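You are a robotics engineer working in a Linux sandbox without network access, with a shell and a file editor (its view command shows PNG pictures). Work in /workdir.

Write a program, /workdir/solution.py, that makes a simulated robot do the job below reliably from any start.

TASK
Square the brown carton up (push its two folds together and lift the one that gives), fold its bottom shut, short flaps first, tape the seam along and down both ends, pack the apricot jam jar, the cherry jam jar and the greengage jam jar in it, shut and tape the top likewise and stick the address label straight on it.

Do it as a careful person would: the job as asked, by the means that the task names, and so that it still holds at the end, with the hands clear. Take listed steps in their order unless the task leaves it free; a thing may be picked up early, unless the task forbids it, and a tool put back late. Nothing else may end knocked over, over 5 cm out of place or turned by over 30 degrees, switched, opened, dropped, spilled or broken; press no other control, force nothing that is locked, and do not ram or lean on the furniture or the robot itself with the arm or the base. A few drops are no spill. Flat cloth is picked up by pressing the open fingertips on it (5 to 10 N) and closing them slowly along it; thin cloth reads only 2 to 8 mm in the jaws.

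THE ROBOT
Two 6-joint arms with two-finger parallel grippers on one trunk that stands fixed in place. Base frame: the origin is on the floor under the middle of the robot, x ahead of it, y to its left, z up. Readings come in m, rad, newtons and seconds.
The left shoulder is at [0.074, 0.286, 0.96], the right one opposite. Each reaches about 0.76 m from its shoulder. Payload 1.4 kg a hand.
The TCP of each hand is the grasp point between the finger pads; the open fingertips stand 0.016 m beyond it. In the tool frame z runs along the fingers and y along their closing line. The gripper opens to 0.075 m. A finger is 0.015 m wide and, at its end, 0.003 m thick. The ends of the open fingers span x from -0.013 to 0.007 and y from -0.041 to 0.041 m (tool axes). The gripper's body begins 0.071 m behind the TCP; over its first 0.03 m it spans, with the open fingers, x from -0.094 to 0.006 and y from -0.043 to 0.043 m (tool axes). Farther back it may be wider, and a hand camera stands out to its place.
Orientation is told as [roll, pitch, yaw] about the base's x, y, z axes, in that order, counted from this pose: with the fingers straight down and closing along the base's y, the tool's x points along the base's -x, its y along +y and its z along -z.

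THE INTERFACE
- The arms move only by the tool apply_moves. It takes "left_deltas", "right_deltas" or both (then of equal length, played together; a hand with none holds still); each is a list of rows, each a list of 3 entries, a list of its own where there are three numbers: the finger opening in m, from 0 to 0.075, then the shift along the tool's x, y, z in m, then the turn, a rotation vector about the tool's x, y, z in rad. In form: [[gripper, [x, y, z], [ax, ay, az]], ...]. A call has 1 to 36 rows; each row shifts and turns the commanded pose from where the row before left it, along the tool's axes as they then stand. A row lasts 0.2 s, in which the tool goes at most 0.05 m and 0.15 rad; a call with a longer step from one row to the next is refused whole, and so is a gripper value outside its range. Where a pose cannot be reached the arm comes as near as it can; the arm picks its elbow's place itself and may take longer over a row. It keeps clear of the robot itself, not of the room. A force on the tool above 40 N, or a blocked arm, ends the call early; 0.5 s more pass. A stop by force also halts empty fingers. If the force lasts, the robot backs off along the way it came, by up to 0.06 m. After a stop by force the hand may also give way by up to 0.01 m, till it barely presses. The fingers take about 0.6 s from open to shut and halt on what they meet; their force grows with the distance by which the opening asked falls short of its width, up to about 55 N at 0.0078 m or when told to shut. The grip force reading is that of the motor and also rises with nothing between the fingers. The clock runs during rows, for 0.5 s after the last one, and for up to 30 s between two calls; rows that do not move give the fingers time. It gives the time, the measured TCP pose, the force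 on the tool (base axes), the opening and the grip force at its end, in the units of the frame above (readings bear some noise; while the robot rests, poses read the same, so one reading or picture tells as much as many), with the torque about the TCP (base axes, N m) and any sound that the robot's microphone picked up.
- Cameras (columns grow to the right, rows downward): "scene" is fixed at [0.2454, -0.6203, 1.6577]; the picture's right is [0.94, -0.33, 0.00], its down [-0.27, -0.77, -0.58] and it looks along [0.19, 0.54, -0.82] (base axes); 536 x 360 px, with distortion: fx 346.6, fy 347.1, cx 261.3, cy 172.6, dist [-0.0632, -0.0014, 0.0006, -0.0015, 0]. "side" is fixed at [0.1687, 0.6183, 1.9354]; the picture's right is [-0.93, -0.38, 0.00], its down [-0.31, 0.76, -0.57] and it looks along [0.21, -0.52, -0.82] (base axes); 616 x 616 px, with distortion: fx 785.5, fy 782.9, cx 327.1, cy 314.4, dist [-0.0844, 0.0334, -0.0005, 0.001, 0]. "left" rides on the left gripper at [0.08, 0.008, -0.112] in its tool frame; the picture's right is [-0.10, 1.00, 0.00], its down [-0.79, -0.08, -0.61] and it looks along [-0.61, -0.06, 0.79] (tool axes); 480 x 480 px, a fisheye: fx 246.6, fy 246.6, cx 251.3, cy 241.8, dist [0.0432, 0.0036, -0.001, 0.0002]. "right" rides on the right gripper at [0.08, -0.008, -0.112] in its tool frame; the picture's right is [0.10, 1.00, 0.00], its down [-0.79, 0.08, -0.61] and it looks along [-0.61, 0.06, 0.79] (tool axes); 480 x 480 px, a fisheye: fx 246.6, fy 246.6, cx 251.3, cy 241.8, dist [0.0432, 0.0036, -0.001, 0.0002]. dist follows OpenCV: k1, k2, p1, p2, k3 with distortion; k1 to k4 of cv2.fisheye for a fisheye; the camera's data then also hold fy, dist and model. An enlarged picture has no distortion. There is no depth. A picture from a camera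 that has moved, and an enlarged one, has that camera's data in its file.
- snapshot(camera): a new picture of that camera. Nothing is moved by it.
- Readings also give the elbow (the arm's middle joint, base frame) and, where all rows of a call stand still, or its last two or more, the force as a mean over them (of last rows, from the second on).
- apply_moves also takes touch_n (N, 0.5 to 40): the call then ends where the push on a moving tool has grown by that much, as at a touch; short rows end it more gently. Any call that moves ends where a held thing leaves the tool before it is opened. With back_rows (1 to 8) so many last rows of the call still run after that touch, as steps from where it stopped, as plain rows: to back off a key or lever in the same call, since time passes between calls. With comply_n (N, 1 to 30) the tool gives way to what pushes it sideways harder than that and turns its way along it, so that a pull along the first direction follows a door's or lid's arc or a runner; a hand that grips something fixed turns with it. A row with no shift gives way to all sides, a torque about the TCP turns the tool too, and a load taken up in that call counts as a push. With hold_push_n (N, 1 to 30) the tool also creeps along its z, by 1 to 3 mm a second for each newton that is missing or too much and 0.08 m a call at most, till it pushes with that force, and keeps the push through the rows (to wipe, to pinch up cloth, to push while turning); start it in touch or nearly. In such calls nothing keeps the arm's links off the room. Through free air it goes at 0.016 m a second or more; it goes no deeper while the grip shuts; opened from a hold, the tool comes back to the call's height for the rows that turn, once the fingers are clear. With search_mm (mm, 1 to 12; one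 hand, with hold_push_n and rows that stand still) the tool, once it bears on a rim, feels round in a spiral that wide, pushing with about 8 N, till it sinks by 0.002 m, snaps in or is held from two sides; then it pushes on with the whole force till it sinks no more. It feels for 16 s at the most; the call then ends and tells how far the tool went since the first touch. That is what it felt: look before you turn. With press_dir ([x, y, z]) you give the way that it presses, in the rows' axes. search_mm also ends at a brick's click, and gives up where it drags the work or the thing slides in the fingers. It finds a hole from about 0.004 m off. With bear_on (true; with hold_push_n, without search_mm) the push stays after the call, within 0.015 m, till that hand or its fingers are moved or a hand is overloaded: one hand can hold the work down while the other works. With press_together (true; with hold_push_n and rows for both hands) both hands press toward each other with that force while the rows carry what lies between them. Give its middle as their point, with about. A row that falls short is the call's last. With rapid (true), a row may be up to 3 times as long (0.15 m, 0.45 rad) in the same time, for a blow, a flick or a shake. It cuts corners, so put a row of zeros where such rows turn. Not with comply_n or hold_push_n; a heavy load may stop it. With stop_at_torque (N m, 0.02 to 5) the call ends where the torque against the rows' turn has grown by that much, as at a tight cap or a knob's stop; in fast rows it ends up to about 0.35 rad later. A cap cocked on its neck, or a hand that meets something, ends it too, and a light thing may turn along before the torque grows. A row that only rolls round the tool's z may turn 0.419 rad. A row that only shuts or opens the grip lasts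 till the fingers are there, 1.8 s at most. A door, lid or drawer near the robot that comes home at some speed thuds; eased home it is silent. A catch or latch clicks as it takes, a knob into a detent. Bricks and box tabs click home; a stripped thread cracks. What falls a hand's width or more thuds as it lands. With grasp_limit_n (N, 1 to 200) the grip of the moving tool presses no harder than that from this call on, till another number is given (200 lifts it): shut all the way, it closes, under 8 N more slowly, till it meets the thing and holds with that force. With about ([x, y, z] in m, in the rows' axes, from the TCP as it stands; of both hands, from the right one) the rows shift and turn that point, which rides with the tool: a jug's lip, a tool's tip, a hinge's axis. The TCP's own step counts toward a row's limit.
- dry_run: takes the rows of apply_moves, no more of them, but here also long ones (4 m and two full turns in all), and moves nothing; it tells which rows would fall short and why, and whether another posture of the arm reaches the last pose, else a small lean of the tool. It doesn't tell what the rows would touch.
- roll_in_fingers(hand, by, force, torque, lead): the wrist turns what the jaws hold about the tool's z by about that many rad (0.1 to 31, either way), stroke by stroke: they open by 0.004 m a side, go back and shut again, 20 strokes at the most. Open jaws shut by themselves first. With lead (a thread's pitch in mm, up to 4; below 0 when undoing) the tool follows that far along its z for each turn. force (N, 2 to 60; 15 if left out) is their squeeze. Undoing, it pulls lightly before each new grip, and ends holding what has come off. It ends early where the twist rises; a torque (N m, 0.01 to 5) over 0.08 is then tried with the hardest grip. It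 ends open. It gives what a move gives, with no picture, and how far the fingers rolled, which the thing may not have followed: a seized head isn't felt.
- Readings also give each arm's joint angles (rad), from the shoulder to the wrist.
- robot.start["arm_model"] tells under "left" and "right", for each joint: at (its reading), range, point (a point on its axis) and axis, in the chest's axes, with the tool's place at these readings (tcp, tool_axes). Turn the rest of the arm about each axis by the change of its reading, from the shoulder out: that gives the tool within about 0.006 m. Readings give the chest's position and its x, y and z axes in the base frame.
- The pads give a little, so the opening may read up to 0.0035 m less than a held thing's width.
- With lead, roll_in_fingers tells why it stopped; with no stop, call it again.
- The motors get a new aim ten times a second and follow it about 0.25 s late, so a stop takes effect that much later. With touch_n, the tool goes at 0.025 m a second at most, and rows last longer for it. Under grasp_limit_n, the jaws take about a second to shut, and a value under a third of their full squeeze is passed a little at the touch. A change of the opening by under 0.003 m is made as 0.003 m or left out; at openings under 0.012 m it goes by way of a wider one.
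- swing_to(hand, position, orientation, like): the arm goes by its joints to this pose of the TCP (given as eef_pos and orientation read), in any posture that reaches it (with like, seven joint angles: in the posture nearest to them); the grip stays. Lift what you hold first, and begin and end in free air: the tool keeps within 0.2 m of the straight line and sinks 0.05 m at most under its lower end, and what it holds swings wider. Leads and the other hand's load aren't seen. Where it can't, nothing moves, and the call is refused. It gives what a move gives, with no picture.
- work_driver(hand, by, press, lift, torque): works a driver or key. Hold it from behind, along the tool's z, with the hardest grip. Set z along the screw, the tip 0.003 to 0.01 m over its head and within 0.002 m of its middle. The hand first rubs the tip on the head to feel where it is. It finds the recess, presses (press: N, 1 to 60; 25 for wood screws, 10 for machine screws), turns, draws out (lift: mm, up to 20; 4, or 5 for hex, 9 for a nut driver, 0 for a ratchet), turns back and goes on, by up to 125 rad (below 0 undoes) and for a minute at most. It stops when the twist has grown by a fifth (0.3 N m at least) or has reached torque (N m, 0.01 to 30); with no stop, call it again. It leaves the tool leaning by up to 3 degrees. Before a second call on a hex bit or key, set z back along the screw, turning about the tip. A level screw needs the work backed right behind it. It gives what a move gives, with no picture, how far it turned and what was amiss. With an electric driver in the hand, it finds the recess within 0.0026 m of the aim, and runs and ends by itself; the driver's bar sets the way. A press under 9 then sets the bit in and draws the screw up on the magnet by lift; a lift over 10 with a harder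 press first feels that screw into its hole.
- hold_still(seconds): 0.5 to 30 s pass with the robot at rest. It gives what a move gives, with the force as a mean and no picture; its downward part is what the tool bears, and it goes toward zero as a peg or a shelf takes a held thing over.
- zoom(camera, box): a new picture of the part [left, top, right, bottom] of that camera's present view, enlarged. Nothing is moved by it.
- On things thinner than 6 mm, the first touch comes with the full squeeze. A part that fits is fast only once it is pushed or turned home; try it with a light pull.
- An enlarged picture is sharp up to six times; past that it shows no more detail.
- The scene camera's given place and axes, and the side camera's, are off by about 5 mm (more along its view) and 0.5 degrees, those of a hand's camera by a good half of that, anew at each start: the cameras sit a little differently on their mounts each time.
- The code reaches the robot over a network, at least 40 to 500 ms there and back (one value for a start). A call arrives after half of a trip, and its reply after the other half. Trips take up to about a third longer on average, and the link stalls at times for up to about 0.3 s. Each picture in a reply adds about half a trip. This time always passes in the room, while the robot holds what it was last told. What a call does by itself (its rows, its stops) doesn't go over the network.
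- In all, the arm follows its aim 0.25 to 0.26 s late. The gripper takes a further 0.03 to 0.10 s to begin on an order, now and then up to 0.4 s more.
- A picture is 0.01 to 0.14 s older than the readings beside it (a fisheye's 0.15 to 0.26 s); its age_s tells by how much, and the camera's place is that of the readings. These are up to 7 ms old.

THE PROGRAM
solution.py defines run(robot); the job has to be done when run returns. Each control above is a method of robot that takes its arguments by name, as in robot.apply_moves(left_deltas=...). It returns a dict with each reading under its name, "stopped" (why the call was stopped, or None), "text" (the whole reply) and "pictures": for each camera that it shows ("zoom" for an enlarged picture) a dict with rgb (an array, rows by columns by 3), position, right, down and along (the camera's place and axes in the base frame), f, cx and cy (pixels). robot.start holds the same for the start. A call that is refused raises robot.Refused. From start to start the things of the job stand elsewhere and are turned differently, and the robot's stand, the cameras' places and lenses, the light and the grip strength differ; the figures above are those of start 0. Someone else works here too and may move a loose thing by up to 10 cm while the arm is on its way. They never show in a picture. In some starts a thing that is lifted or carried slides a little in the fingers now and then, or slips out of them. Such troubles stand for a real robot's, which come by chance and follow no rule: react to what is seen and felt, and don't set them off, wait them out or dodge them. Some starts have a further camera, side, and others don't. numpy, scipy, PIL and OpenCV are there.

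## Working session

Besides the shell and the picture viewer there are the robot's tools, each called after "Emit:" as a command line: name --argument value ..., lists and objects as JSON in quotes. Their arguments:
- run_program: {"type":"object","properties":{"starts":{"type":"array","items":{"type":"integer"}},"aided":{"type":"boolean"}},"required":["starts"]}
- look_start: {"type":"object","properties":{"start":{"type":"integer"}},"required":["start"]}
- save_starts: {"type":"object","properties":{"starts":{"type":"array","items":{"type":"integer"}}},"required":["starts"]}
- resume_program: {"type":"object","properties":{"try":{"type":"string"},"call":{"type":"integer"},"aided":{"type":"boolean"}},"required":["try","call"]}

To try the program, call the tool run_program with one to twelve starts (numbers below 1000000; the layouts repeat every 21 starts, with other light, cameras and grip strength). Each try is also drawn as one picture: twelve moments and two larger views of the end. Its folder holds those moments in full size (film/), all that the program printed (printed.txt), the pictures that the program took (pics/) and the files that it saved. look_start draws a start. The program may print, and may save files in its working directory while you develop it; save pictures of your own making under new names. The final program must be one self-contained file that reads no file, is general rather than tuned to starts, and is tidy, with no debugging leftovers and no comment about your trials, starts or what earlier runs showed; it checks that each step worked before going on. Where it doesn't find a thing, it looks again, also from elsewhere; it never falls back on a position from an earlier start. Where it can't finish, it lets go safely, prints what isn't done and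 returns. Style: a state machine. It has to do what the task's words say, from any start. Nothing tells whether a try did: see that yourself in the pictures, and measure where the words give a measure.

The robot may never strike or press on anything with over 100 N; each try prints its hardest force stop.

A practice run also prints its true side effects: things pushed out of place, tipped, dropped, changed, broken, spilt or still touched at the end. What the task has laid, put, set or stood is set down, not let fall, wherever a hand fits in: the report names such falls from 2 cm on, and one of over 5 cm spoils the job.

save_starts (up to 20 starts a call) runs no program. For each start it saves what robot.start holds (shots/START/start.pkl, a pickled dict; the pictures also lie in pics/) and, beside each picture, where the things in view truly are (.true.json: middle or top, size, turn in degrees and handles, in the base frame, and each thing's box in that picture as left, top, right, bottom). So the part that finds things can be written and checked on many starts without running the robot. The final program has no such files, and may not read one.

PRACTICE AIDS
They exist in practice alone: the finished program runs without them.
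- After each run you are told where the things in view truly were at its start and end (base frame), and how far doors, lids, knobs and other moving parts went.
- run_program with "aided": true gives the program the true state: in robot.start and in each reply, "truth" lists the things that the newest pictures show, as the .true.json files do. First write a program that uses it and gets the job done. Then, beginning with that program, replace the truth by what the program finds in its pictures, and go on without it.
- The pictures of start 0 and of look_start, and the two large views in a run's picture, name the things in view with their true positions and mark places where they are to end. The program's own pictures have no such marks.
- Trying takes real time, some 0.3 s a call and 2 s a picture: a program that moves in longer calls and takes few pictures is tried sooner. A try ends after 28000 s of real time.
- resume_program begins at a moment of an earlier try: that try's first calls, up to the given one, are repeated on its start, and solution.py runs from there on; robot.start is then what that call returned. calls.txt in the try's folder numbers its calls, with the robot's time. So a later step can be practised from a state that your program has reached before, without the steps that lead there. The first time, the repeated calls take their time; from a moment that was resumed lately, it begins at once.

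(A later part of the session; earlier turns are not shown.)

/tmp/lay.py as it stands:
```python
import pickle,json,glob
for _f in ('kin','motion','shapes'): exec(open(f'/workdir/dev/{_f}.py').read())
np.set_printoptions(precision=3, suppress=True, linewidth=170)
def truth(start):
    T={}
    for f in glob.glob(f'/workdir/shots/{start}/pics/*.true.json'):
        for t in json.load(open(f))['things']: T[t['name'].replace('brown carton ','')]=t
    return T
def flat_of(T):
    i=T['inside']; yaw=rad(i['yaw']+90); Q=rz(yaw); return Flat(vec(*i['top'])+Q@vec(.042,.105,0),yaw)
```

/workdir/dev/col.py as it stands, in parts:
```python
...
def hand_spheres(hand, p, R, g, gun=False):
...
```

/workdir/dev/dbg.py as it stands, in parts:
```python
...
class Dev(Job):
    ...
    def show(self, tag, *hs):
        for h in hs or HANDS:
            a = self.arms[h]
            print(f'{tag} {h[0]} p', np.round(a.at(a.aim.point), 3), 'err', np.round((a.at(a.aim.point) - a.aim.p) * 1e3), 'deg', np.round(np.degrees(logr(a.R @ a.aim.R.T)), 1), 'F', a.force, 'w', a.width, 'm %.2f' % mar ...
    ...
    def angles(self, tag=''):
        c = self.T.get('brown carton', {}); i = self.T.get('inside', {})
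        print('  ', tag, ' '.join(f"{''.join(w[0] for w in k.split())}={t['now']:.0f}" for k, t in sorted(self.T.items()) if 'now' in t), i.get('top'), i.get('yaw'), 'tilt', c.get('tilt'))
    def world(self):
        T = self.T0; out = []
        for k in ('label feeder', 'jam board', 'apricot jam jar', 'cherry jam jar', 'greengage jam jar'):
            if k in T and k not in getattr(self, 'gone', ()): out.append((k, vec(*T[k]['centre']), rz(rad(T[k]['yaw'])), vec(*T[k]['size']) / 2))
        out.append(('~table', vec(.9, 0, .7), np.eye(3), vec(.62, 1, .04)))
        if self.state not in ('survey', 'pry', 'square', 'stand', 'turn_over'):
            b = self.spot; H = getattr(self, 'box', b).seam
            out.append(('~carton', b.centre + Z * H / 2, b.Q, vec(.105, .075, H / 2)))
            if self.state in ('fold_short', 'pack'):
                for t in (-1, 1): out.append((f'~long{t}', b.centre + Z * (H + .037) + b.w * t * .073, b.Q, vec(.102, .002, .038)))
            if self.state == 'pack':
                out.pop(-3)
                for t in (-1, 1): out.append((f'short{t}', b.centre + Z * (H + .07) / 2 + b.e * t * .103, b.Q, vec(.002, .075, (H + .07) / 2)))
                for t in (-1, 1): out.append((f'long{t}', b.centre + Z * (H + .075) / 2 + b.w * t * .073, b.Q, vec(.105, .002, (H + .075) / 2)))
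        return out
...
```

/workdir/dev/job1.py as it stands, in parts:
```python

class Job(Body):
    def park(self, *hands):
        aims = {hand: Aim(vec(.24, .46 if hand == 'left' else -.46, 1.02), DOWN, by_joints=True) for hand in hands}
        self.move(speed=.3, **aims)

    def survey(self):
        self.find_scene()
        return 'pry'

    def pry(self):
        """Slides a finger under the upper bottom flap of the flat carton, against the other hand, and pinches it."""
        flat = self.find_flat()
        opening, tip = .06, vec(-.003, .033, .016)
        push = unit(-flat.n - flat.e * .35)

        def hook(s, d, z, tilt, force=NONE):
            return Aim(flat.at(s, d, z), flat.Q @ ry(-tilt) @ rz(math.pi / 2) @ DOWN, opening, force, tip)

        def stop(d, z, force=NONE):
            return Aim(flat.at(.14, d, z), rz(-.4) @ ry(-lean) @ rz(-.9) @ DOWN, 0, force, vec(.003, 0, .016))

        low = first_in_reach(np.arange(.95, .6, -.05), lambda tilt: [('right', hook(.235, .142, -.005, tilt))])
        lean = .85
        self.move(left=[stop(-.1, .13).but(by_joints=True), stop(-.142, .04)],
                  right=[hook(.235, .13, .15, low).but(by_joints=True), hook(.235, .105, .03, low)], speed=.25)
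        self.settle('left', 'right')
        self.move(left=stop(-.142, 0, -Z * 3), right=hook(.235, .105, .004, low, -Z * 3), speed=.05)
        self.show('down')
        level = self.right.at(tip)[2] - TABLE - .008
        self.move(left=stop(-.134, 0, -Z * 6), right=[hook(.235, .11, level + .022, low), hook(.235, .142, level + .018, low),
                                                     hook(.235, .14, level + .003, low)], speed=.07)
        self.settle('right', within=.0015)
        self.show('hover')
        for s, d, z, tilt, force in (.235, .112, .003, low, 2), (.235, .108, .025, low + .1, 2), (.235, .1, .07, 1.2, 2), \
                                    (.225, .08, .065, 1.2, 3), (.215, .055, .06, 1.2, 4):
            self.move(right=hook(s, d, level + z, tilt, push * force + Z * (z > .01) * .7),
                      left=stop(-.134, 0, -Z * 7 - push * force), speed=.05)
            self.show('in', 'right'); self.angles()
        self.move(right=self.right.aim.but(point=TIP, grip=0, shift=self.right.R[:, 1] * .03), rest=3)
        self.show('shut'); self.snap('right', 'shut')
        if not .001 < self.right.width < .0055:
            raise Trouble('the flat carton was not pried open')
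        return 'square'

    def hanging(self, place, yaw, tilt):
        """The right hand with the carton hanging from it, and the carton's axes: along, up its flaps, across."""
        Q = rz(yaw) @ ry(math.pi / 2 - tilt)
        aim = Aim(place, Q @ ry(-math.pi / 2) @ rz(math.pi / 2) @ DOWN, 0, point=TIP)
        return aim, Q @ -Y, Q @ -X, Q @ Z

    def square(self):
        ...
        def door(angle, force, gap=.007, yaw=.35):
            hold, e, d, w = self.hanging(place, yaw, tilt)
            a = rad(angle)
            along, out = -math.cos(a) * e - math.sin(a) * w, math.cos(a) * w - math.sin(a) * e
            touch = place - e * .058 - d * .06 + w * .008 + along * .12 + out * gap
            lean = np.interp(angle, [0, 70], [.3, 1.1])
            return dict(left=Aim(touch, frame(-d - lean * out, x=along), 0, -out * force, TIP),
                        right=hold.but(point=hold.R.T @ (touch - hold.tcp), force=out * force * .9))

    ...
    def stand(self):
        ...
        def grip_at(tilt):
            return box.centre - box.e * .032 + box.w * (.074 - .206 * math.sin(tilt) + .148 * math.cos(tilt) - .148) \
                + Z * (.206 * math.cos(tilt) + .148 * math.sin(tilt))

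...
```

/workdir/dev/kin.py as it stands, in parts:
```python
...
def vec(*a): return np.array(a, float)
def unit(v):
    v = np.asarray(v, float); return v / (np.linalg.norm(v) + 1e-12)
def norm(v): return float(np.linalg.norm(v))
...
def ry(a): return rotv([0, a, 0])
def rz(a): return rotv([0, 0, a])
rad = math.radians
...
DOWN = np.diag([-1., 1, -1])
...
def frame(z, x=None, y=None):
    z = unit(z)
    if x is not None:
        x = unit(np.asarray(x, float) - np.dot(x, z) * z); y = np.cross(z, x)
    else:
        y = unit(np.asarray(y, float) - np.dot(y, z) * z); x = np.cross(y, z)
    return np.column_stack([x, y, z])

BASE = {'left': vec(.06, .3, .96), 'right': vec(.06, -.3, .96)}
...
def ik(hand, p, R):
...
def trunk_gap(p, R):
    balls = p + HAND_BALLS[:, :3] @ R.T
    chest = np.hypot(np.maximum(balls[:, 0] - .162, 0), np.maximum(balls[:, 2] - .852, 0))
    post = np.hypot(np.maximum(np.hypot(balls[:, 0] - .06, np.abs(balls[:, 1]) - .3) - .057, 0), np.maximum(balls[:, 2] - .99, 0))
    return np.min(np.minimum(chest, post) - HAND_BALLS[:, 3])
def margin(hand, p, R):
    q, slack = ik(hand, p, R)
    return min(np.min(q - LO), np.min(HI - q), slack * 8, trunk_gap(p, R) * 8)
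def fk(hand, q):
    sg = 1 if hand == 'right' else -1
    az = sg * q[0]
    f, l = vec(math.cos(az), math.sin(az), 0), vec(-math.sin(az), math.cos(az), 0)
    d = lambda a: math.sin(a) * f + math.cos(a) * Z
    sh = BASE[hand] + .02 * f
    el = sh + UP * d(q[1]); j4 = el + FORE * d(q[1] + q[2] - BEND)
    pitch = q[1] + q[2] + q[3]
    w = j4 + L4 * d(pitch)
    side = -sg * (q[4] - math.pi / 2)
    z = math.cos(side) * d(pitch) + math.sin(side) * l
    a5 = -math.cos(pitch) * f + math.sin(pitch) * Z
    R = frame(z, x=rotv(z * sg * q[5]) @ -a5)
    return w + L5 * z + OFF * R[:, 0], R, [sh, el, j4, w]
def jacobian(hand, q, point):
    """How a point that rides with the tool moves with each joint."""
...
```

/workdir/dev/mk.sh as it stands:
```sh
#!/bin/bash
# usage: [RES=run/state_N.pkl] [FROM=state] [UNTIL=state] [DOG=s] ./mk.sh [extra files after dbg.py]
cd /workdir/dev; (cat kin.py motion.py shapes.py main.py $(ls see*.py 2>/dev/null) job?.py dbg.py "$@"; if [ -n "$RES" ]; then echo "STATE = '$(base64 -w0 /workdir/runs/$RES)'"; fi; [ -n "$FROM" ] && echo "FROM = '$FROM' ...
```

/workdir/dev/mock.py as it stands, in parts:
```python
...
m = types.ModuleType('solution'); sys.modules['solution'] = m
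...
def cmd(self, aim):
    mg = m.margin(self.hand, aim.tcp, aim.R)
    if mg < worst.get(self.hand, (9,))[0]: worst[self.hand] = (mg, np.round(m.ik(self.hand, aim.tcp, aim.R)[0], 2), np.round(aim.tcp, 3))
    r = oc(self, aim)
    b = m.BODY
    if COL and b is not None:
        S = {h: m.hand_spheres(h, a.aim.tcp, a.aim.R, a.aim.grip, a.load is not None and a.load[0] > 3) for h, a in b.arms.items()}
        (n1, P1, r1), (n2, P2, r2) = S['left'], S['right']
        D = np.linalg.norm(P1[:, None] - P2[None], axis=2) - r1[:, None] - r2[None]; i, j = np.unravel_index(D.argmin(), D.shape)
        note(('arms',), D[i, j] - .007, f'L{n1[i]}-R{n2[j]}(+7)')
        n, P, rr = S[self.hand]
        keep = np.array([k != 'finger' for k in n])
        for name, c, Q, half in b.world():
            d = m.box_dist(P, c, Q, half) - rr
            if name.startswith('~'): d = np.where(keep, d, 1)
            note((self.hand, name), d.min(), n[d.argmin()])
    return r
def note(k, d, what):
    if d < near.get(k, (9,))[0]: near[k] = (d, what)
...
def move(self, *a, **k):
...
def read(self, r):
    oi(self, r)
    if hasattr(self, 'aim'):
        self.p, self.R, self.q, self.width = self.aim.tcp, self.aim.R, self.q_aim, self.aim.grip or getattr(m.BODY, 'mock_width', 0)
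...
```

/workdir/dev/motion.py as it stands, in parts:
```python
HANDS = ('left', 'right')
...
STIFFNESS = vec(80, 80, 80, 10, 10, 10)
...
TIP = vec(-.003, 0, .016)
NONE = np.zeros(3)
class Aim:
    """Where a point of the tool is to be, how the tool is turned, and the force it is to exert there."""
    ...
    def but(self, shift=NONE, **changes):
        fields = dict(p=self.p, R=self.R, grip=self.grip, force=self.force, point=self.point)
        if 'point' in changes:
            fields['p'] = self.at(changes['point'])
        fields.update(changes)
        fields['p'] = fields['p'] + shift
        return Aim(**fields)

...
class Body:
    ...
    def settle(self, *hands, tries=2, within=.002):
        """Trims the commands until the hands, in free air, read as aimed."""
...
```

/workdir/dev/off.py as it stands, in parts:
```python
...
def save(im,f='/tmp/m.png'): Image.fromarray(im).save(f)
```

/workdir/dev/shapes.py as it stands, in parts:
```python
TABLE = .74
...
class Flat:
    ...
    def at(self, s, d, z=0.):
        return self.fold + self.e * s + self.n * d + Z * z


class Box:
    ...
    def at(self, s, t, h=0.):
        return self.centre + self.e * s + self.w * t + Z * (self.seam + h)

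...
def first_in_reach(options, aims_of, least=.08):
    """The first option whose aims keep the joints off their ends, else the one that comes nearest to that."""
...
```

```bash
cd /workdir/dev; cat > /tmp/t4.py <<'E'
exec(open('/tmp/lay.py').read())
from scipy.optimize import minimize
import sys
raw=pickle.load(open('/tmp/raw.pkl','rb'))
def frames(hand,q):
    sg=1 if hand=='right' else -1; az=sg*q[0]
    l=vec(-math.sin(az),math.cos(az),0)
    p,R,(sh,el,j4,w)=fk(hand,q)
    return [(p,R),(w,frame(R[:,2],x=np.cross(l,unit(w-j4)))),(w,frame(w-j4,y=l)),(j4,frame(j4-el,y=l)),(el,frame(el-sh,y=l))]
S0=[(0,0,0,.0,.02),(0,-.01,.03,-.03,.02),(0,-.01,-.03,-.03,.02),(0,-.07,.03,-.08,.025),(0,-.07,-.03,-.08,.025),(0,-.01,.03,-.08,.025),(0,-.01,-.03,-.08,.025),(0,-.044,0,-.12,.035),(0,.08,0,-.112,.025),(0,.03,0,-.112,.01),
    (1,0,0,0,.04),(1,0,0,-.02,.04),(1,0,0,.03,.03),(2,0,0,-.07,.04),(2,.02,0,-.03,.04),(2,-.02,0,-.03,.04),(2,.03,0,0,.04),(2,-.03,0,0,.04),(3,0,0,0,.04),(3,0,0,-.06,.04),(3,0,0,-.12,.04),(3,0,0,-.18,.04),(3,0,0,-.25,.05)]
S0=np.array(S0,float); L=S0[:,0].astype(int); n=len(L)
best=None
for which in (0,1):
  F={}
  for h in HANDS:
    fr=[frames(h,r[0][which] if h=='left' else r[1]) for r in raw]
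    F[h]=(np.array([[f[k][0] for k in L] for f in fr]),np.array([[f[k][1] for k in L] for f in fr]))
  y=np.array([r[3] for r in raw])*2.-1
  for name,mask in (('no hand-hand',~((L[:,None]==0)&(L[None]==0))),('no hand/l5',~((L[:,None]<=1)&(L[None]<=1))),('all',np.ones((n,n),bool))):
    def dist(x):
        x=x.reshape(n,4); P=[F[h][0]+np.einsum('snij,nj->sni',F[h][1],x[:,:3]) for h in HANDS]
        V=P[0][:,:,None]-P[1][:,None]; N=np.linalg.norm(V,axis=3); return np.where(mask,N-x[:,3][:,None]-x[:,3][None],1),V/N[...,None]
    def loss(x,tau,sc):
        D,U=dist(x); m=D.min((1,2)); W=np.exp(-(D-m[:,None,None])/tau); s=W.sum((1,2)); d=m-tau*np.log(s); W/=s[:,None,None]
        z=y*d/sc; l=np.logaddexp(0,z); g=y/sc/(1+np.exp(-z))/(1+l/2); W=W*g[:,None,None]
        G=np.zeros((n,4)); G[:,3]=-W.sum((0,2))-W.sum((0,1))
        G[:,:3]=np.einsum('snij,sni->nj',F['left'][1],(W[...,None]*U).sum(2))-np.einsum('snij,sni->nj',F['right'][1],(W[...,None]*U).sum(1))
        e=x-S0[:,1:].ravel()
        return (2*np.log1p(l/2)).sum()+(e@e)/.02**2/2,G.ravel()+e/.02**2
    x=S0[:,1:].ravel().copy()
    for tau,sc in (.004,.008),(.001,.003):
        x=minimize(lambda u:(lambda r:(r[0],r[1]*.01))(loss(u*.01,tau,sc)),x*100,jac=True,method='L-BFGS-B',options=dict(maxiter=60)).x*.01
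    d=dist(x)[0].min((1,2)); f=loss(x,.001,.003)[0]
    print(which,name,round(f),'pos',np.percentile(d[y>0],[5,50,90,98])*1e3,'neg',np.percentile(d[y<0],[1,5,25])*1e3,flush=True)
    if best is None or f<best[0]: best=(f,name,x.reshape(n,4))
print(best[1]); print(np.c_[L,best[2]]); np.save('/tmp/guard.npy',np.c_[L,best[2]])
E
timeout 550 python3 /tmp/t4.py
```

```text
0 no hand-hand 343 pos [-10.877  -1.92    3.118   6.561] neg [-7.638 -2.54   3.387]
0 no hand/l5 348 pos [-10.146  -1.852   3.429   7.184] neg [-8.743 -2.568  3.493]
0 all 419 pos [-10.489  -1.445   7.49   16.043] neg [-8.534 -3.052  3.631]
1 no hand-hand 388 pos [-11.469  -1.964   6.03   11.877] neg [-10.383  -3.538   3.196]
1 no hand/l5 391 pos [-10.739  -1.818   6.389  11.524] neg [-11.841  -3.683   3.147]
1 all 447 pos [-10.481  -1.158   9.444  19.286] neg [-9.464 -3.426  3.736]
no hand-hand
[[ 0.    -0.007 -0.004  0.005  0.009]
 [ 0.    -0.001  0.034 -0.017  0.021]
 [ 0.    -0.007 -0.035 -0.014  0.02 ]
 [ 0.    -0.074  0.044 -0.064  0.021]
 [ 0.    -0.082 -0.047 -0.066  0.015]
 [ 0.    -0.016  0.031 -0.056  0.031]
 [ 0.     0.005 -0.045 -0.067  0.016]
 [ 0.    -0.06   0.004 -0.092  0.037]
 [ 0.     0.087 -0.004 -0.124  0.013]
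 [ 0.     0.025 -0.01  -0.126  0.01 ]
 [ 1.    -0.011 -0.007  0.006  0.029]
 [ 1.    -0.006  0.001 -0.015  0.029]
 [ 1.    -0.009  0.005  0.02   0.019]
 [ 2.     0.001 -0.008 -0.067  0.047]
 [ 2.     0.016 -0.005 -0.036  0.029]
 [ 2.    -0.051  0.001 -0.033  0.033]
 [ 2.     0.021 -0.019  0.005  0.017]
 [ 2.    -0.071 -0.002 -0.001  0.033]
 [ 3.    -0.003  0.007 -0.     0.044]
 [ 3.    -0.007 -0.01  -0.066  0.04 ]
 [ 3.    -0.004 -0.011 -0.121  0.025]
 [ 3.    -0.005  0.013 -0.189  0.048]
 [ 3.     0.01  -0.004 -0.254  0.057]]
```

```bash
cd /workdir/dev
python3 - <<'E'
s=open('kin.py').read()
s=s.replace('''def fk(hand, q):''','''ARM_BALLS = np.array([
    [0, -7, 0, 5, 9], [0, -4, 34, -16, 21], [0, -4, -34, -16, 21], [0, -78, 45, -65, 19], [0, -78, -45, -65, 19], [0, -10, 36, -60, 27],
    [0, -10, -36, -60, 27], [0, -60, 0, -92, 37], [0, 86, 0, -122, 14], [0, 25, 0, -124, 12], [0, -44, 0, -161, 34],
    [1, 0, 0, -67, 48], [1, 16, 0, -36, 30], [1, -51, 0, -33, 33], [1, 20, 0, 5, 22], [1, -71, 0, -1, 33],
    [2, 0, 0, 0, 46], [2, -7, 0, -66, 43], [2, -4, 0, -121, 34], [2, -5, 0, -189, 48], [2, 10, 0, -254, 57]])
def arm_gap(left, right):
    """The room between the two arms at these poses, the hands' room from each other left out."""
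    link, centres = ARM_BALLS[:, 0], []
    for hand, (p, R) in ('left', left), ('right', right):
        _, elbow, knuckle, wrist = fk(hand, ik(hand, p, R)[0])[2]
        side = np.cross(Z, wrist - BASE[hand])
        origins = np.array([p, wrist, knuckle])
        axes = np.array([R, frame(wrist - knuckle, y=side), frame(knuckle - elbow, y=side)])
        centres.append(origins[link] + np.einsum('nij,nj->ni', axes[link], ARM_BALLS[:, 1:4] / 1000))
    gaps = np.linalg.norm(centres[0][:, None] - centres[1], axis=2) - (ARM_BALLS[:, 4:] + ARM_BALLS[:, 4]) / 1000
    in_hand = np.arange(len(link)) < 10
    return gaps[~(in_hand[:, None] & in_hand)].min()
def fk(hand, q):''')
open('kin.py','w').write(s)
s=open('mock.py').read()
s=s.replace("        n, P, rr = S[self.hand]","""        self.lead = r
        if all(hasattr(a, 'lead') for a in b.arms.values()): note(('GUARD',), m.arm_gap(b.left.lead, b.right.lead), '')
        note((self.hand, 'TRUNK'), m.trunk_gap(*r) + .003, '')
        if np.linalg.norm(r[0] - aim.tcp) > .088: note((self.hand, 'LEAD'), .088 - np.linalg.norm(r[0] - aim.tcp), '')
        n, P, rr = S[self.hand]""")
open('mock.py','w').write(s)
E
cat > /tmp/t5.py <<'E'
exec(open('/tmp/lay.py').read())
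raw=pickle.load(open('/tmp/raw.pkl','rb'))
d=np.array([arm_gap(fk('left',r[0][0])[:2],fk('right',r[1])[:2]) for r in raw]); y=np.array([r[3] for r in raw])
print('pos',np.percentile(d[y>0],[5,50,90,98,100])*1e3,'neg',np.percentile(d[y==0],[1,5,25])*1e3)
E
timeout 100 python3 /tmp/t5.py; ./mk.sh; timeout 300 python3 mock.py 0 8 11
```

```text
pos [-14.59   -2.036   4.825   8.216  13.6  ] neg [-14.512  -5.687   3.152]
ok
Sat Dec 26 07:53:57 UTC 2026
--- start 0
spot [ 0.451 -0.02   0.74 ]
!!! NEAR pry:391 ('GUARD',)  -6mm
!!! NEAR pry:391 ('left', 'LEAD')  -5mm
!!! NEAR pry:394 ('GUARD',)  7mm
!!! NEAR square:429 ('arms',) Lbody-Rbody(+7) 3mm
!!! NEAR square:433 ('GUARD',)  -5mm
wall 1 s
sim time 60
--- start 8
spot [0.45 0.06 0.74]
!!! NEAR pry:379 ('GUARD',)  -13mm
!!! NEAR pry:391 ('GUARD',)  6mm
!!! NEAR pry:391 ('GUARD',)  -5mm
!!! NEAR pry:391 ('GUARD',)  -34mm
!!! NEAR pry:391 ('left', 'LEAD')  -2mm
!!! NEAR pry:394 ('GUARD',)  -18mm
!!! NEAR square:425 ('GUARD',)  -11mm
!!! NEAR square:425 ('left', 'LEAD')  -0mm
!!! NEAR square:429 ('arms',) Lbody-Rbody(+7) 7mm
!!! NEAR square:433 ('GUARD',)  -4mm
wall 1 s
sim time 60
--- start 11
spot [ 0.45   -0.0065  0.74  ]
!!! NEAR pry:391 ('GUARD',)  -3mm
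!!! MARGIN pry:394 right 0.00 [ 1.12  0.73  2.42 -0.92  2.51 -1.01] [ 0.354 -0.053  0.805]
!!! NEAR pry:394 ('right', 'TRUNK')  7mm
!!! MARGIN square:425 right 0.01 [ 1.13  0.71  2.42 -0.89  2.52 -1.  ] [ 0.353 -0.051  0.809]
!!! NEAR square:429 ('arms',) Lbody-Rbody(+7) 3mm
!!! NEAR square:433 ('GUARD',)  -6mm
wall 1 s
sim time 61
```

```bash
cd /workdir/dev; cat > /tmp/t6.py <<'E'
exec(open('/tmp/lay.py').read()); exec(open('/workdir/dev/col.py').read())
import itertools
def lead(hand,aim):
    q=ik(hand,aim.tcp,aim.R)[0]; return fk(hand,q+jacobian(hand,q,aim.p).T@aim.force/STIFFNESS)[:2]
FL=[flat_of(truth(s)) for s in range(20)]
res=[]
for side,skew,ss,az,lean,roll in itertools.product((1,-1),(0,.2),(.14,.09),(-.2,-.5,-.8),(.85,),(-.9,0,.9,-1.5)):
    M=[];Gp=[];C=[];LD=[]
    for flat in FL:
        push=unit(flat.at(ss,-.125)-flat.at(.235,.12))
        def hook(s,d,z,tilt,f=NONE): return Aim(flat.at(s,d,z),flat.Q@rz(skew)@ry(-tilt)@rz(side*math.pi/2)@DOWN,.06,f,vec(-.003,side*.033,.016))
        L=Aim(flat.at(ss,-.134,0),rz(az)@ry(-lean)@rz(roll)@DOWN,0,-Z*4-push*3,vec(.003,0,.016))
        Rs=[hook(.235,.1,.085,1.02,push*2),hook(.22,.065,.072,1.02,push*4)]
        M.append([min(margin('right',a.tcp,a.R) for a in Rs),margin('left',L.tcp,L.R)])
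        Gp.append(min(arm_gap(lead('left',L),lead('right',a)) for a in Rs))
        n,P,r=hand_spheres('left',L.tcp,L.R,0); a=rad(20)
        nn=Z*math.cos(a)-flat.n*math.sin(a); u=flat.n*math.cos(a)+Z*math.sin(a); o=flat.at(0,-.124,.01)
        k=np.array([x!='finger' for x in n]); C.append((((P-o)@nn-r)[k]).min()); LD.append(norm(lead('left',L)[0]-L.tcp))
    M=np.array(M); res.append((min(Gp),side,skew,ss,az,lean,roll,M.min(0),min(C),max(LD)))
for r in sorted(res,key=lambda r:-r[0]):
    if r[7][1]>.05 and r[8]>0: print('gap %.3f'%r[0],r[1:7],r[7],'card %.3f lead %.3f'%r[8:])
E
timeout 500 python3 /tmp/t6.py | head -40
```

```text
(no output)
```

```bash
cd /workdir/dev; sed -i 's/if r\[7\]\[1\]>.05 and r\[8\]>0: print/if r[7][1]>-.05 and r[8]>-.02: print/' /tmp/t6.py; timeout 500 python3 /tmp/t6.py | head -50
```

```text
(no output)
```

```bash
cd /workdir/dev; sed -i 's/if r\[7\]\[1\]>-.05 and r\[8\]>-.02: print/if r[2]==0 and r[3]==.14: print/' /tmp/t6.py; timeout 500 python3 /tmp/t6.py | head -50
```

```text
gap 0.058 (-1, 0, 0.14, -0.8, 0.85, 0.9) [-0.71   0.124] card -0.043 lead 0.059
gap 0.051 (-1, 0, 0.14, -0.8, 0.85, 0) [-0.71   0.187] card -0.043 lead 0.063
gap 0.051 (-1, 0, 0.14, -0.5, 0.85, 0.9) [-0.71   0.324] card -0.043 lead 0.065
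gap 0.037 (-1, 0, 0.14, -0.5, 0.85, 0) [-0.71  0.27] card -0.043 lead 0.065
gap 0.028 (-1, 0, 0.14, -0.8, 0.85, -0.9) [-0.71  0.39] card -0.043 lead 0.068
gap 0.026 (-1, 0, 0.14, -0.2, 0.85, 0.9) [-0.71   0.399] card -0.043 lead 0.068
gap 0.023 (-1, 0, 0.14, -0.2, 0.85, 0) [-0.71   0.237] card -0.045 lead 0.065
gap 0.018 (1, 0, 0.14, -0.8, 0.85, 0.9) [0.449 0.124] card -0.043 lead 0.059
gap 0.015 (-1, 0, 0.14, -0.8, 0.85, -1.5) [-0.71  0.07] card -0.043 lead 0.070
gap 0.008 (1, 0, 0.14, -0.5, 0.85, 0.9) [0.449 0.324] card -0.043 lead 0.065
gap 0.008 (-1, 0, 0.14, -0.5, 0.85, -0.9) [-0.71   0.372] card -0.044 lead 0.068
gap 0.002 (1, 0, 0.14, -0.8, 0.85, 0) [0.449 0.187] card -0.043 lead 0.063
gap -0.003 (1, 0, 0.14, -0.2, 0.85, 0.9) [0.449 0.399] card -0.043 lead 0.068
gap -0.003 (1, 0, 0.14, -0.8, 0.85, -1.5) [0.449 0.07 ] card -0.043 lead 0.070
gap -0.003 (1, 0, 0.14, -0.8, 0.85, -0.9) [0.449 0.39 ] card -0.043 lead 0.068
gap -0.008 (1, 0, 0.14, -0.5, 0.85, 0) [0.449 0.27 ] card -0.043 lead 0.065
gap -0.008 (-1, 0, 0.14, -0.2, 0.85, -0.9) [-0.71   0.227] card -0.044 lead 0.063
gap -0.011 (-1, 0, 0.14, -0.5, 0.85, -1.5) [-0.71   0.367] card -0.044 lead 0.069
gap -0.014 (-1, 0, 0.14, -0.2, 0.85, -1.5) [-0.71   0.313] card -0.044 lead 0.063
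gap -0.021 (1, 0, 0.14, -0.2, 0.85, 0) [0.449 0.237] card -0.045 lead 0.065
gap -0.025 (1, 0, 0.14, -0.5, 0.85, -0.9) [0.449 0.372] card -0.044 lead 0.068
gap -0.032 (1, 0, 0.14, -0.5, 0.85, -1.5) [0.449 0.367] card -0.044 lead 0.069
gap -0.040 (1, 0, 0.14, -0.2, 0.85, -0.9) [0.449 0.227] card -0.044 lead 0.063
gap -0.046 (1, 0, 0.14, -0.2, 0.85, -1.5) [0.449 0.313] card -0.044 lead 0.063
```

```bash
cd /workdir/dev; sed -i 's/(1,-1),(0,.2),(.14,.09),(-.2,-.5,-.8),(.85,),(-.9,0,.9,-1.5)/(1,),(0,.2),(.14,.1),(-.4,-.6,-.8),(.75,.85),(.5,.9,1.3)/; s/k=np.array(\[x!=.finger. for x in n\])/k=((P-o)@u<.26)\&((P-o)@u>.02)\&((P-o)@flat.e>-.03)/; s/if r\[2\]==0 and r\[3\]==.14: print/if r[7][1]>.05: print/' /tmp/t6.py; timeout 500 python3 /tmp/t6.py | head -40
```

```text
gap 0.075 (1, 0.2, 0.1, -0.6, 0.85, 1.3) [0.359 0.395] card -0.002 lead 0.061
gap 0.074 (1, 0.2, 0.1, -0.8, 0.85, 1.3) [0.359 0.203] card -0.000 lead 0.056
gap 0.071 (1, 0.2, 0.1, -0.8, 0.85, 0.9) [0.359 0.182] card -0.022 lead 0.057
gap 0.071 (1, 0.2, 0.1, -0.6, 0.75, 1.3) [0.359 0.262] card 0.003 lead 0.059
gap 0.069 (1, 0.2, 0.1, -0.8, 0.75, 1.3) [0.359 0.08 ] card 0.008 lead 0.055
gap 0.068 (1, 0.2, 0.1, -0.6, 0.85, 0.9) [0.359 0.35 ] card -0.023 lead 0.061
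gap 0.066 (1, 0.2, 0.1, -0.8, 0.85, 0.5) [0.359 0.201] card -0.034 lead 0.058
gap 0.064 (1, 0.2, 0.1, -0.6, 0.75, 0.9) [0.359 0.203] card -0.009 lead 0.059
gap 0.062 (1, 0.2, 0.1, -0.4, 0.75, 1.3) [0.359 0.397] card 0.002 lead 0.063
gap 0.060 (1, 0.2, 0.14, -0.8, 0.85, 1.3) [0.359 0.157] card -0.000 lead 0.059
gap 0.060 (1, 0.2, 0.1, -0.6, 0.85, 0.5) [0.359 0.338] card -0.037 lead 0.061
gap 0.059 (1, 0.2, 0.1, -0.4, 0.85, 1.3) [0.359 0.536] card -0.006 lead 0.065
gap 0.057 (1, 0.2, 0.1, -0.8, 0.75, 0.5) [0.359 0.056] card -0.020 lead 0.056
gap 0.056 (1, 0.2, 0.1, -0.4, 0.75, 0.9) [0.359 0.312] card -0.009 lead 0.062
gap 0.056 (1, 0.2, 0.1, -0.4, 0.85, 0.9) [0.359 0.466] card -0.023 lead 0.064
gap 0.055 (1, 0.2, 0.1, -0.6, 0.75, 0.5) [0.359 0.18 ] card -0.023 lead 0.059
gap 0.054 (1, 0.2, 0.14, -0.8, 0.85, 0.9) [0.359 0.124] card -0.022 lead 0.059
gap 0.052 (1, 0.2, 0.14, -0.6, 0.85, 1.3) [0.359 0.326] card -0.002 lead 0.064
gap 0.049 (1, 0.2, 0.14, -0.6, 0.75, 1.3) [0.359 0.189] card 0.003 lead 0.062
gap 0.047 (1, 0.2, 0.1, -0.4, 0.75, 0.5) [0.359 0.255] card -0.024 lead 0.061
gap 0.046 (1, 0.2, 0.1, -0.4, 0.85, 0.5) [0.359 0.418] card -0.038 lead 0.064
gap 0.046 (1, 0, 0.1, -0.8, 0.85, 1.3) [0.449 0.203] card -0.000 lead 0.056
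gap 0.046 (1, 0.2, 0.14, -0.8, 0.85, 0.5) [0.359 0.129] card -0.034 lead 0.061
gap 0.046 (1, 0.2, 0.14, -0.6, 0.85, 0.9) [0.359 0.27 ] card -0.023 lead 0.064
gap 0.042 (1, 0.2, 0.14, -0.6, 0.75, 0.9) [0.359 0.119] card -0.009 lead 0.061
gap 0.041 (1, 0, 0.1, -0.8, 0.85, 0.9) [0.449 0.182] card -0.022 lead 0.057
gap 0.040 (1, 0, 0.1, -0.6, 0.85, 1.3) [0.449 0.395] card -0.002 lead 0.061
gap 0.039 (1, 0, 0.1, -0.8, 0.75, 1.3) [0.449 0.08 ] card 0.008 lead 0.055
gap 0.036 (1, 0, 0.1, -0.6, 0.75, 1.3) [0.449 0.262] card 0.003 lead 0.059
gap 0.036 (1, 0.2, 0.14, -0.4, 0.75, 1.3) [0.359 0.3  ] card 0.002 lead 0.065
gap 0.035 (1, 0.2, 0.14, -0.6, 0.85, 0.5) [0.359 0.243] card -0.037 lead 0.064
gap 0.034 (1, 0, 0.1, -0.6, 0.85, 0.9) [0.449 0.35 ] card -0.023 lead 0.061
gap 0.033 (1, 0.2, 0.14, -0.6, 0.75, 0.5) [0.359 0.082] card -0.023 lead 0.061
gap 0.032 (1, 0, 0.1, -0.8, 0.85, 0.5) [0.449 0.201] card -0.034 lead 0.058
gap 0.032 (1, 0.2, 0.14, -0.4, 0.85, 1.3) [0.359 0.441] card -0.006 lead 0.067
gap 0.032 (1, 0.2, 0.14, -0.4, 0.75, 0.9) [0.359 0.209] card -0.009 lead 0.064
gap 0.031 (1, 0, 0.1, -0.4, 0.85, 1.3) [0.449 0.536] card -0.006 lead 0.065
gap 0.029 (1, 0, 0.1, -0.6, 0.75, 0.9) [0.449 0.203] card -0.009 lead 0.059
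gap 0.029 (1, 0, 0.1, -0.4, 0.75, 1.3) [0.449 0.397] card 0.002 lead 0.063
gap 0.028 (1, 0.2, 0.14, -0.4, 0.85, 0.9) [0.359 0.363] card -0.023 lead 0.066
```

```bash
cd /workdir/dev; python3 - <<'E'
s=open('job1.py').read()
a=s.index("        opening, tip = .06"); b=s.index("        self.show('shut')")
s=s[:a]+'''        opening, tip = .06, vec(-.003, .033, .016)
        push = unit(-flat.n - flat.e * .42)

        def hook(s, d, z, tilt, force=NONE):
            return Aim(flat.at(s, d, z), flat.Q @ rz(SKEW) @ ry(-tilt) @ rz(math.pi / 2) @ DOWN, opening, force, tip)

        def stop(d, z, force=NONE):
            return Aim(flat.at(.135, d, z), rz(-.6) @ ry(-.8) @ rz(1.25) @ DOWN, 0, force, TIP)

        low = first_in_reach(np.arange(.95, .6, -.05), lambda tilt: [('right', hook(.265, .142, -.005, tilt))])
        self.move(left=[stop(-.1, .13).but(by_joints=True), stop(-.15, .04)],
                  right=[hook(.265, .13, .15, low).but(by_joints=True), hook(.265, .1, .03, low)], speed=.25)
        self.settle('left', 'right')
        self.move(left=stop(-.15, 0, -Z * 2), right=hook(.265, .1, .006, low, -Z * 2), speed=.05)
        self.show('down')
        level = self.right.at(tip)[2] - TABLE - .013
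        self.move(left=stop(-.138, 0, -Z * 4), right=[hook(.265, .11, level + .026, low), hook(.265, .142, level + .02, low),
                                                     hook(.265, .14, level + .003, low)], speed=.07)
        self.settle('right', within=.0015)
        self.show('hover')
        for s, d, z, tilt, force in (.262, .11, .003, low, 0), (.26, .106, .02, low + .05, 1), (.258, .1, .075, 1.02, 2), \\
                                    (.252, .08, .07, 1.02, 3), (.245, .06, .064, 1.02, 3.5):
            self.move(right=hook(s, d, level + z, tilt, push * force + Z * (z > .01) * .5),
                      left=stop(-.138, 0, -Z * 4.5 - push * force), speed=.05)
            self.show('in', 'right'); self.angles(); self.depth()
        self.move(right=self.right.aim.but(point=TIP, grip=0, shift=self.right.R[:, 1] * .03), rest=3)
        self.depth()
'''+s[b:]
s=s.replace("Q @ ry(-math.pi / 2) @ rz(math.pi / 2) @ DOWN","Q @ rz(SKEW) @ ry(-math.pi / 2) @ rz(math.pi / 2) @ DOWN")
s=s.replace("place - e * .058","place - e * (HELD_AT - .15)").replace("box.centre - box.e * .032","box.centre + box.e * (HELD_AT - .255)")
s=s.replace("\n\nclass Job","\nSKEW, HELD_AT = .1, .24\n\n\nclass Job")
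open('job1.py','w').write(s)
s=open('dbg.py').read()
s=s.replace("    def world(self):",'''    def depth(self):
        if MOCK: return
        t = self.T.get('back bottom flap'); u = self.T.get('back wall'); v = self.T.get('back top flap')
        if not t or not (u or v): return
        c = vec(*t['centre']); d = unit(c - vec(*(u or v)['centre'])); e = vec(*t['axis']); e = e * np.sign(e @ self.right.R[:, 0])
        p = self.right.at(self.right.aim.point) - c
        print('   in flap: s %.3f depth %.3f off %.3f' % (.255 + p @ e, .0375 - p @ d, p @ np.cross(d, e)), 'tool', np.round(self.right.R[:, 2] @ np.column_stack([e, d, np.cross(d, e)]), 2))
    def world(self):''')
open('dbg.py','w').write(s)
E
python3 -c "
import json;print([t for t in json.load(open('/workdir/shots/0/pics/000_side.true.json'))['things'] if 'back bottom' in t['name']])" 2>&1 | tail -1; ./mk.sh; timeout 300 python3 mock.py 0 2 7 8 10 11 14
```

```text
[{'name': 'brown carton back bottom flap', 'centre': [0.454, -0.113, 0.751], 'handles': [[0.427, -0.15, 0.751]], 'moves': 'turns', 'axis': [0.09, -1.0, 0.0], 'pivot': [0.492, -0.11, 0.751], 'now': 0.0, 'shut_open': [90.0, 0.0], 'box': [297, 283, 368, 384]}]
ok
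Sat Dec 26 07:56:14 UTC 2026
--- start 0
spot [ 0.451 -0.02   0.74 ]
wall 1 s
sim time 63
--- start 2
spot [0.477 0.06  0.74 ]
wall 1 s
sim time 64
--- start 7
spot [0.45  0.011 0.74 ]
wall 1 s
sim time 64
--- start 8
spot [0.45 0.06 0.74]
wall 1 s
sim time 63
--- start 10
spot [0.491 0.06  0.74 ]
wall 1 s
sim time 63
--- start 11
spot [ 0.45   -0.0065  0.74  ]
wall 1 s
sim time 63
--- start 14
spot [ 0.45 -0.02  0.74]
wall 1 s
sim time 63
```

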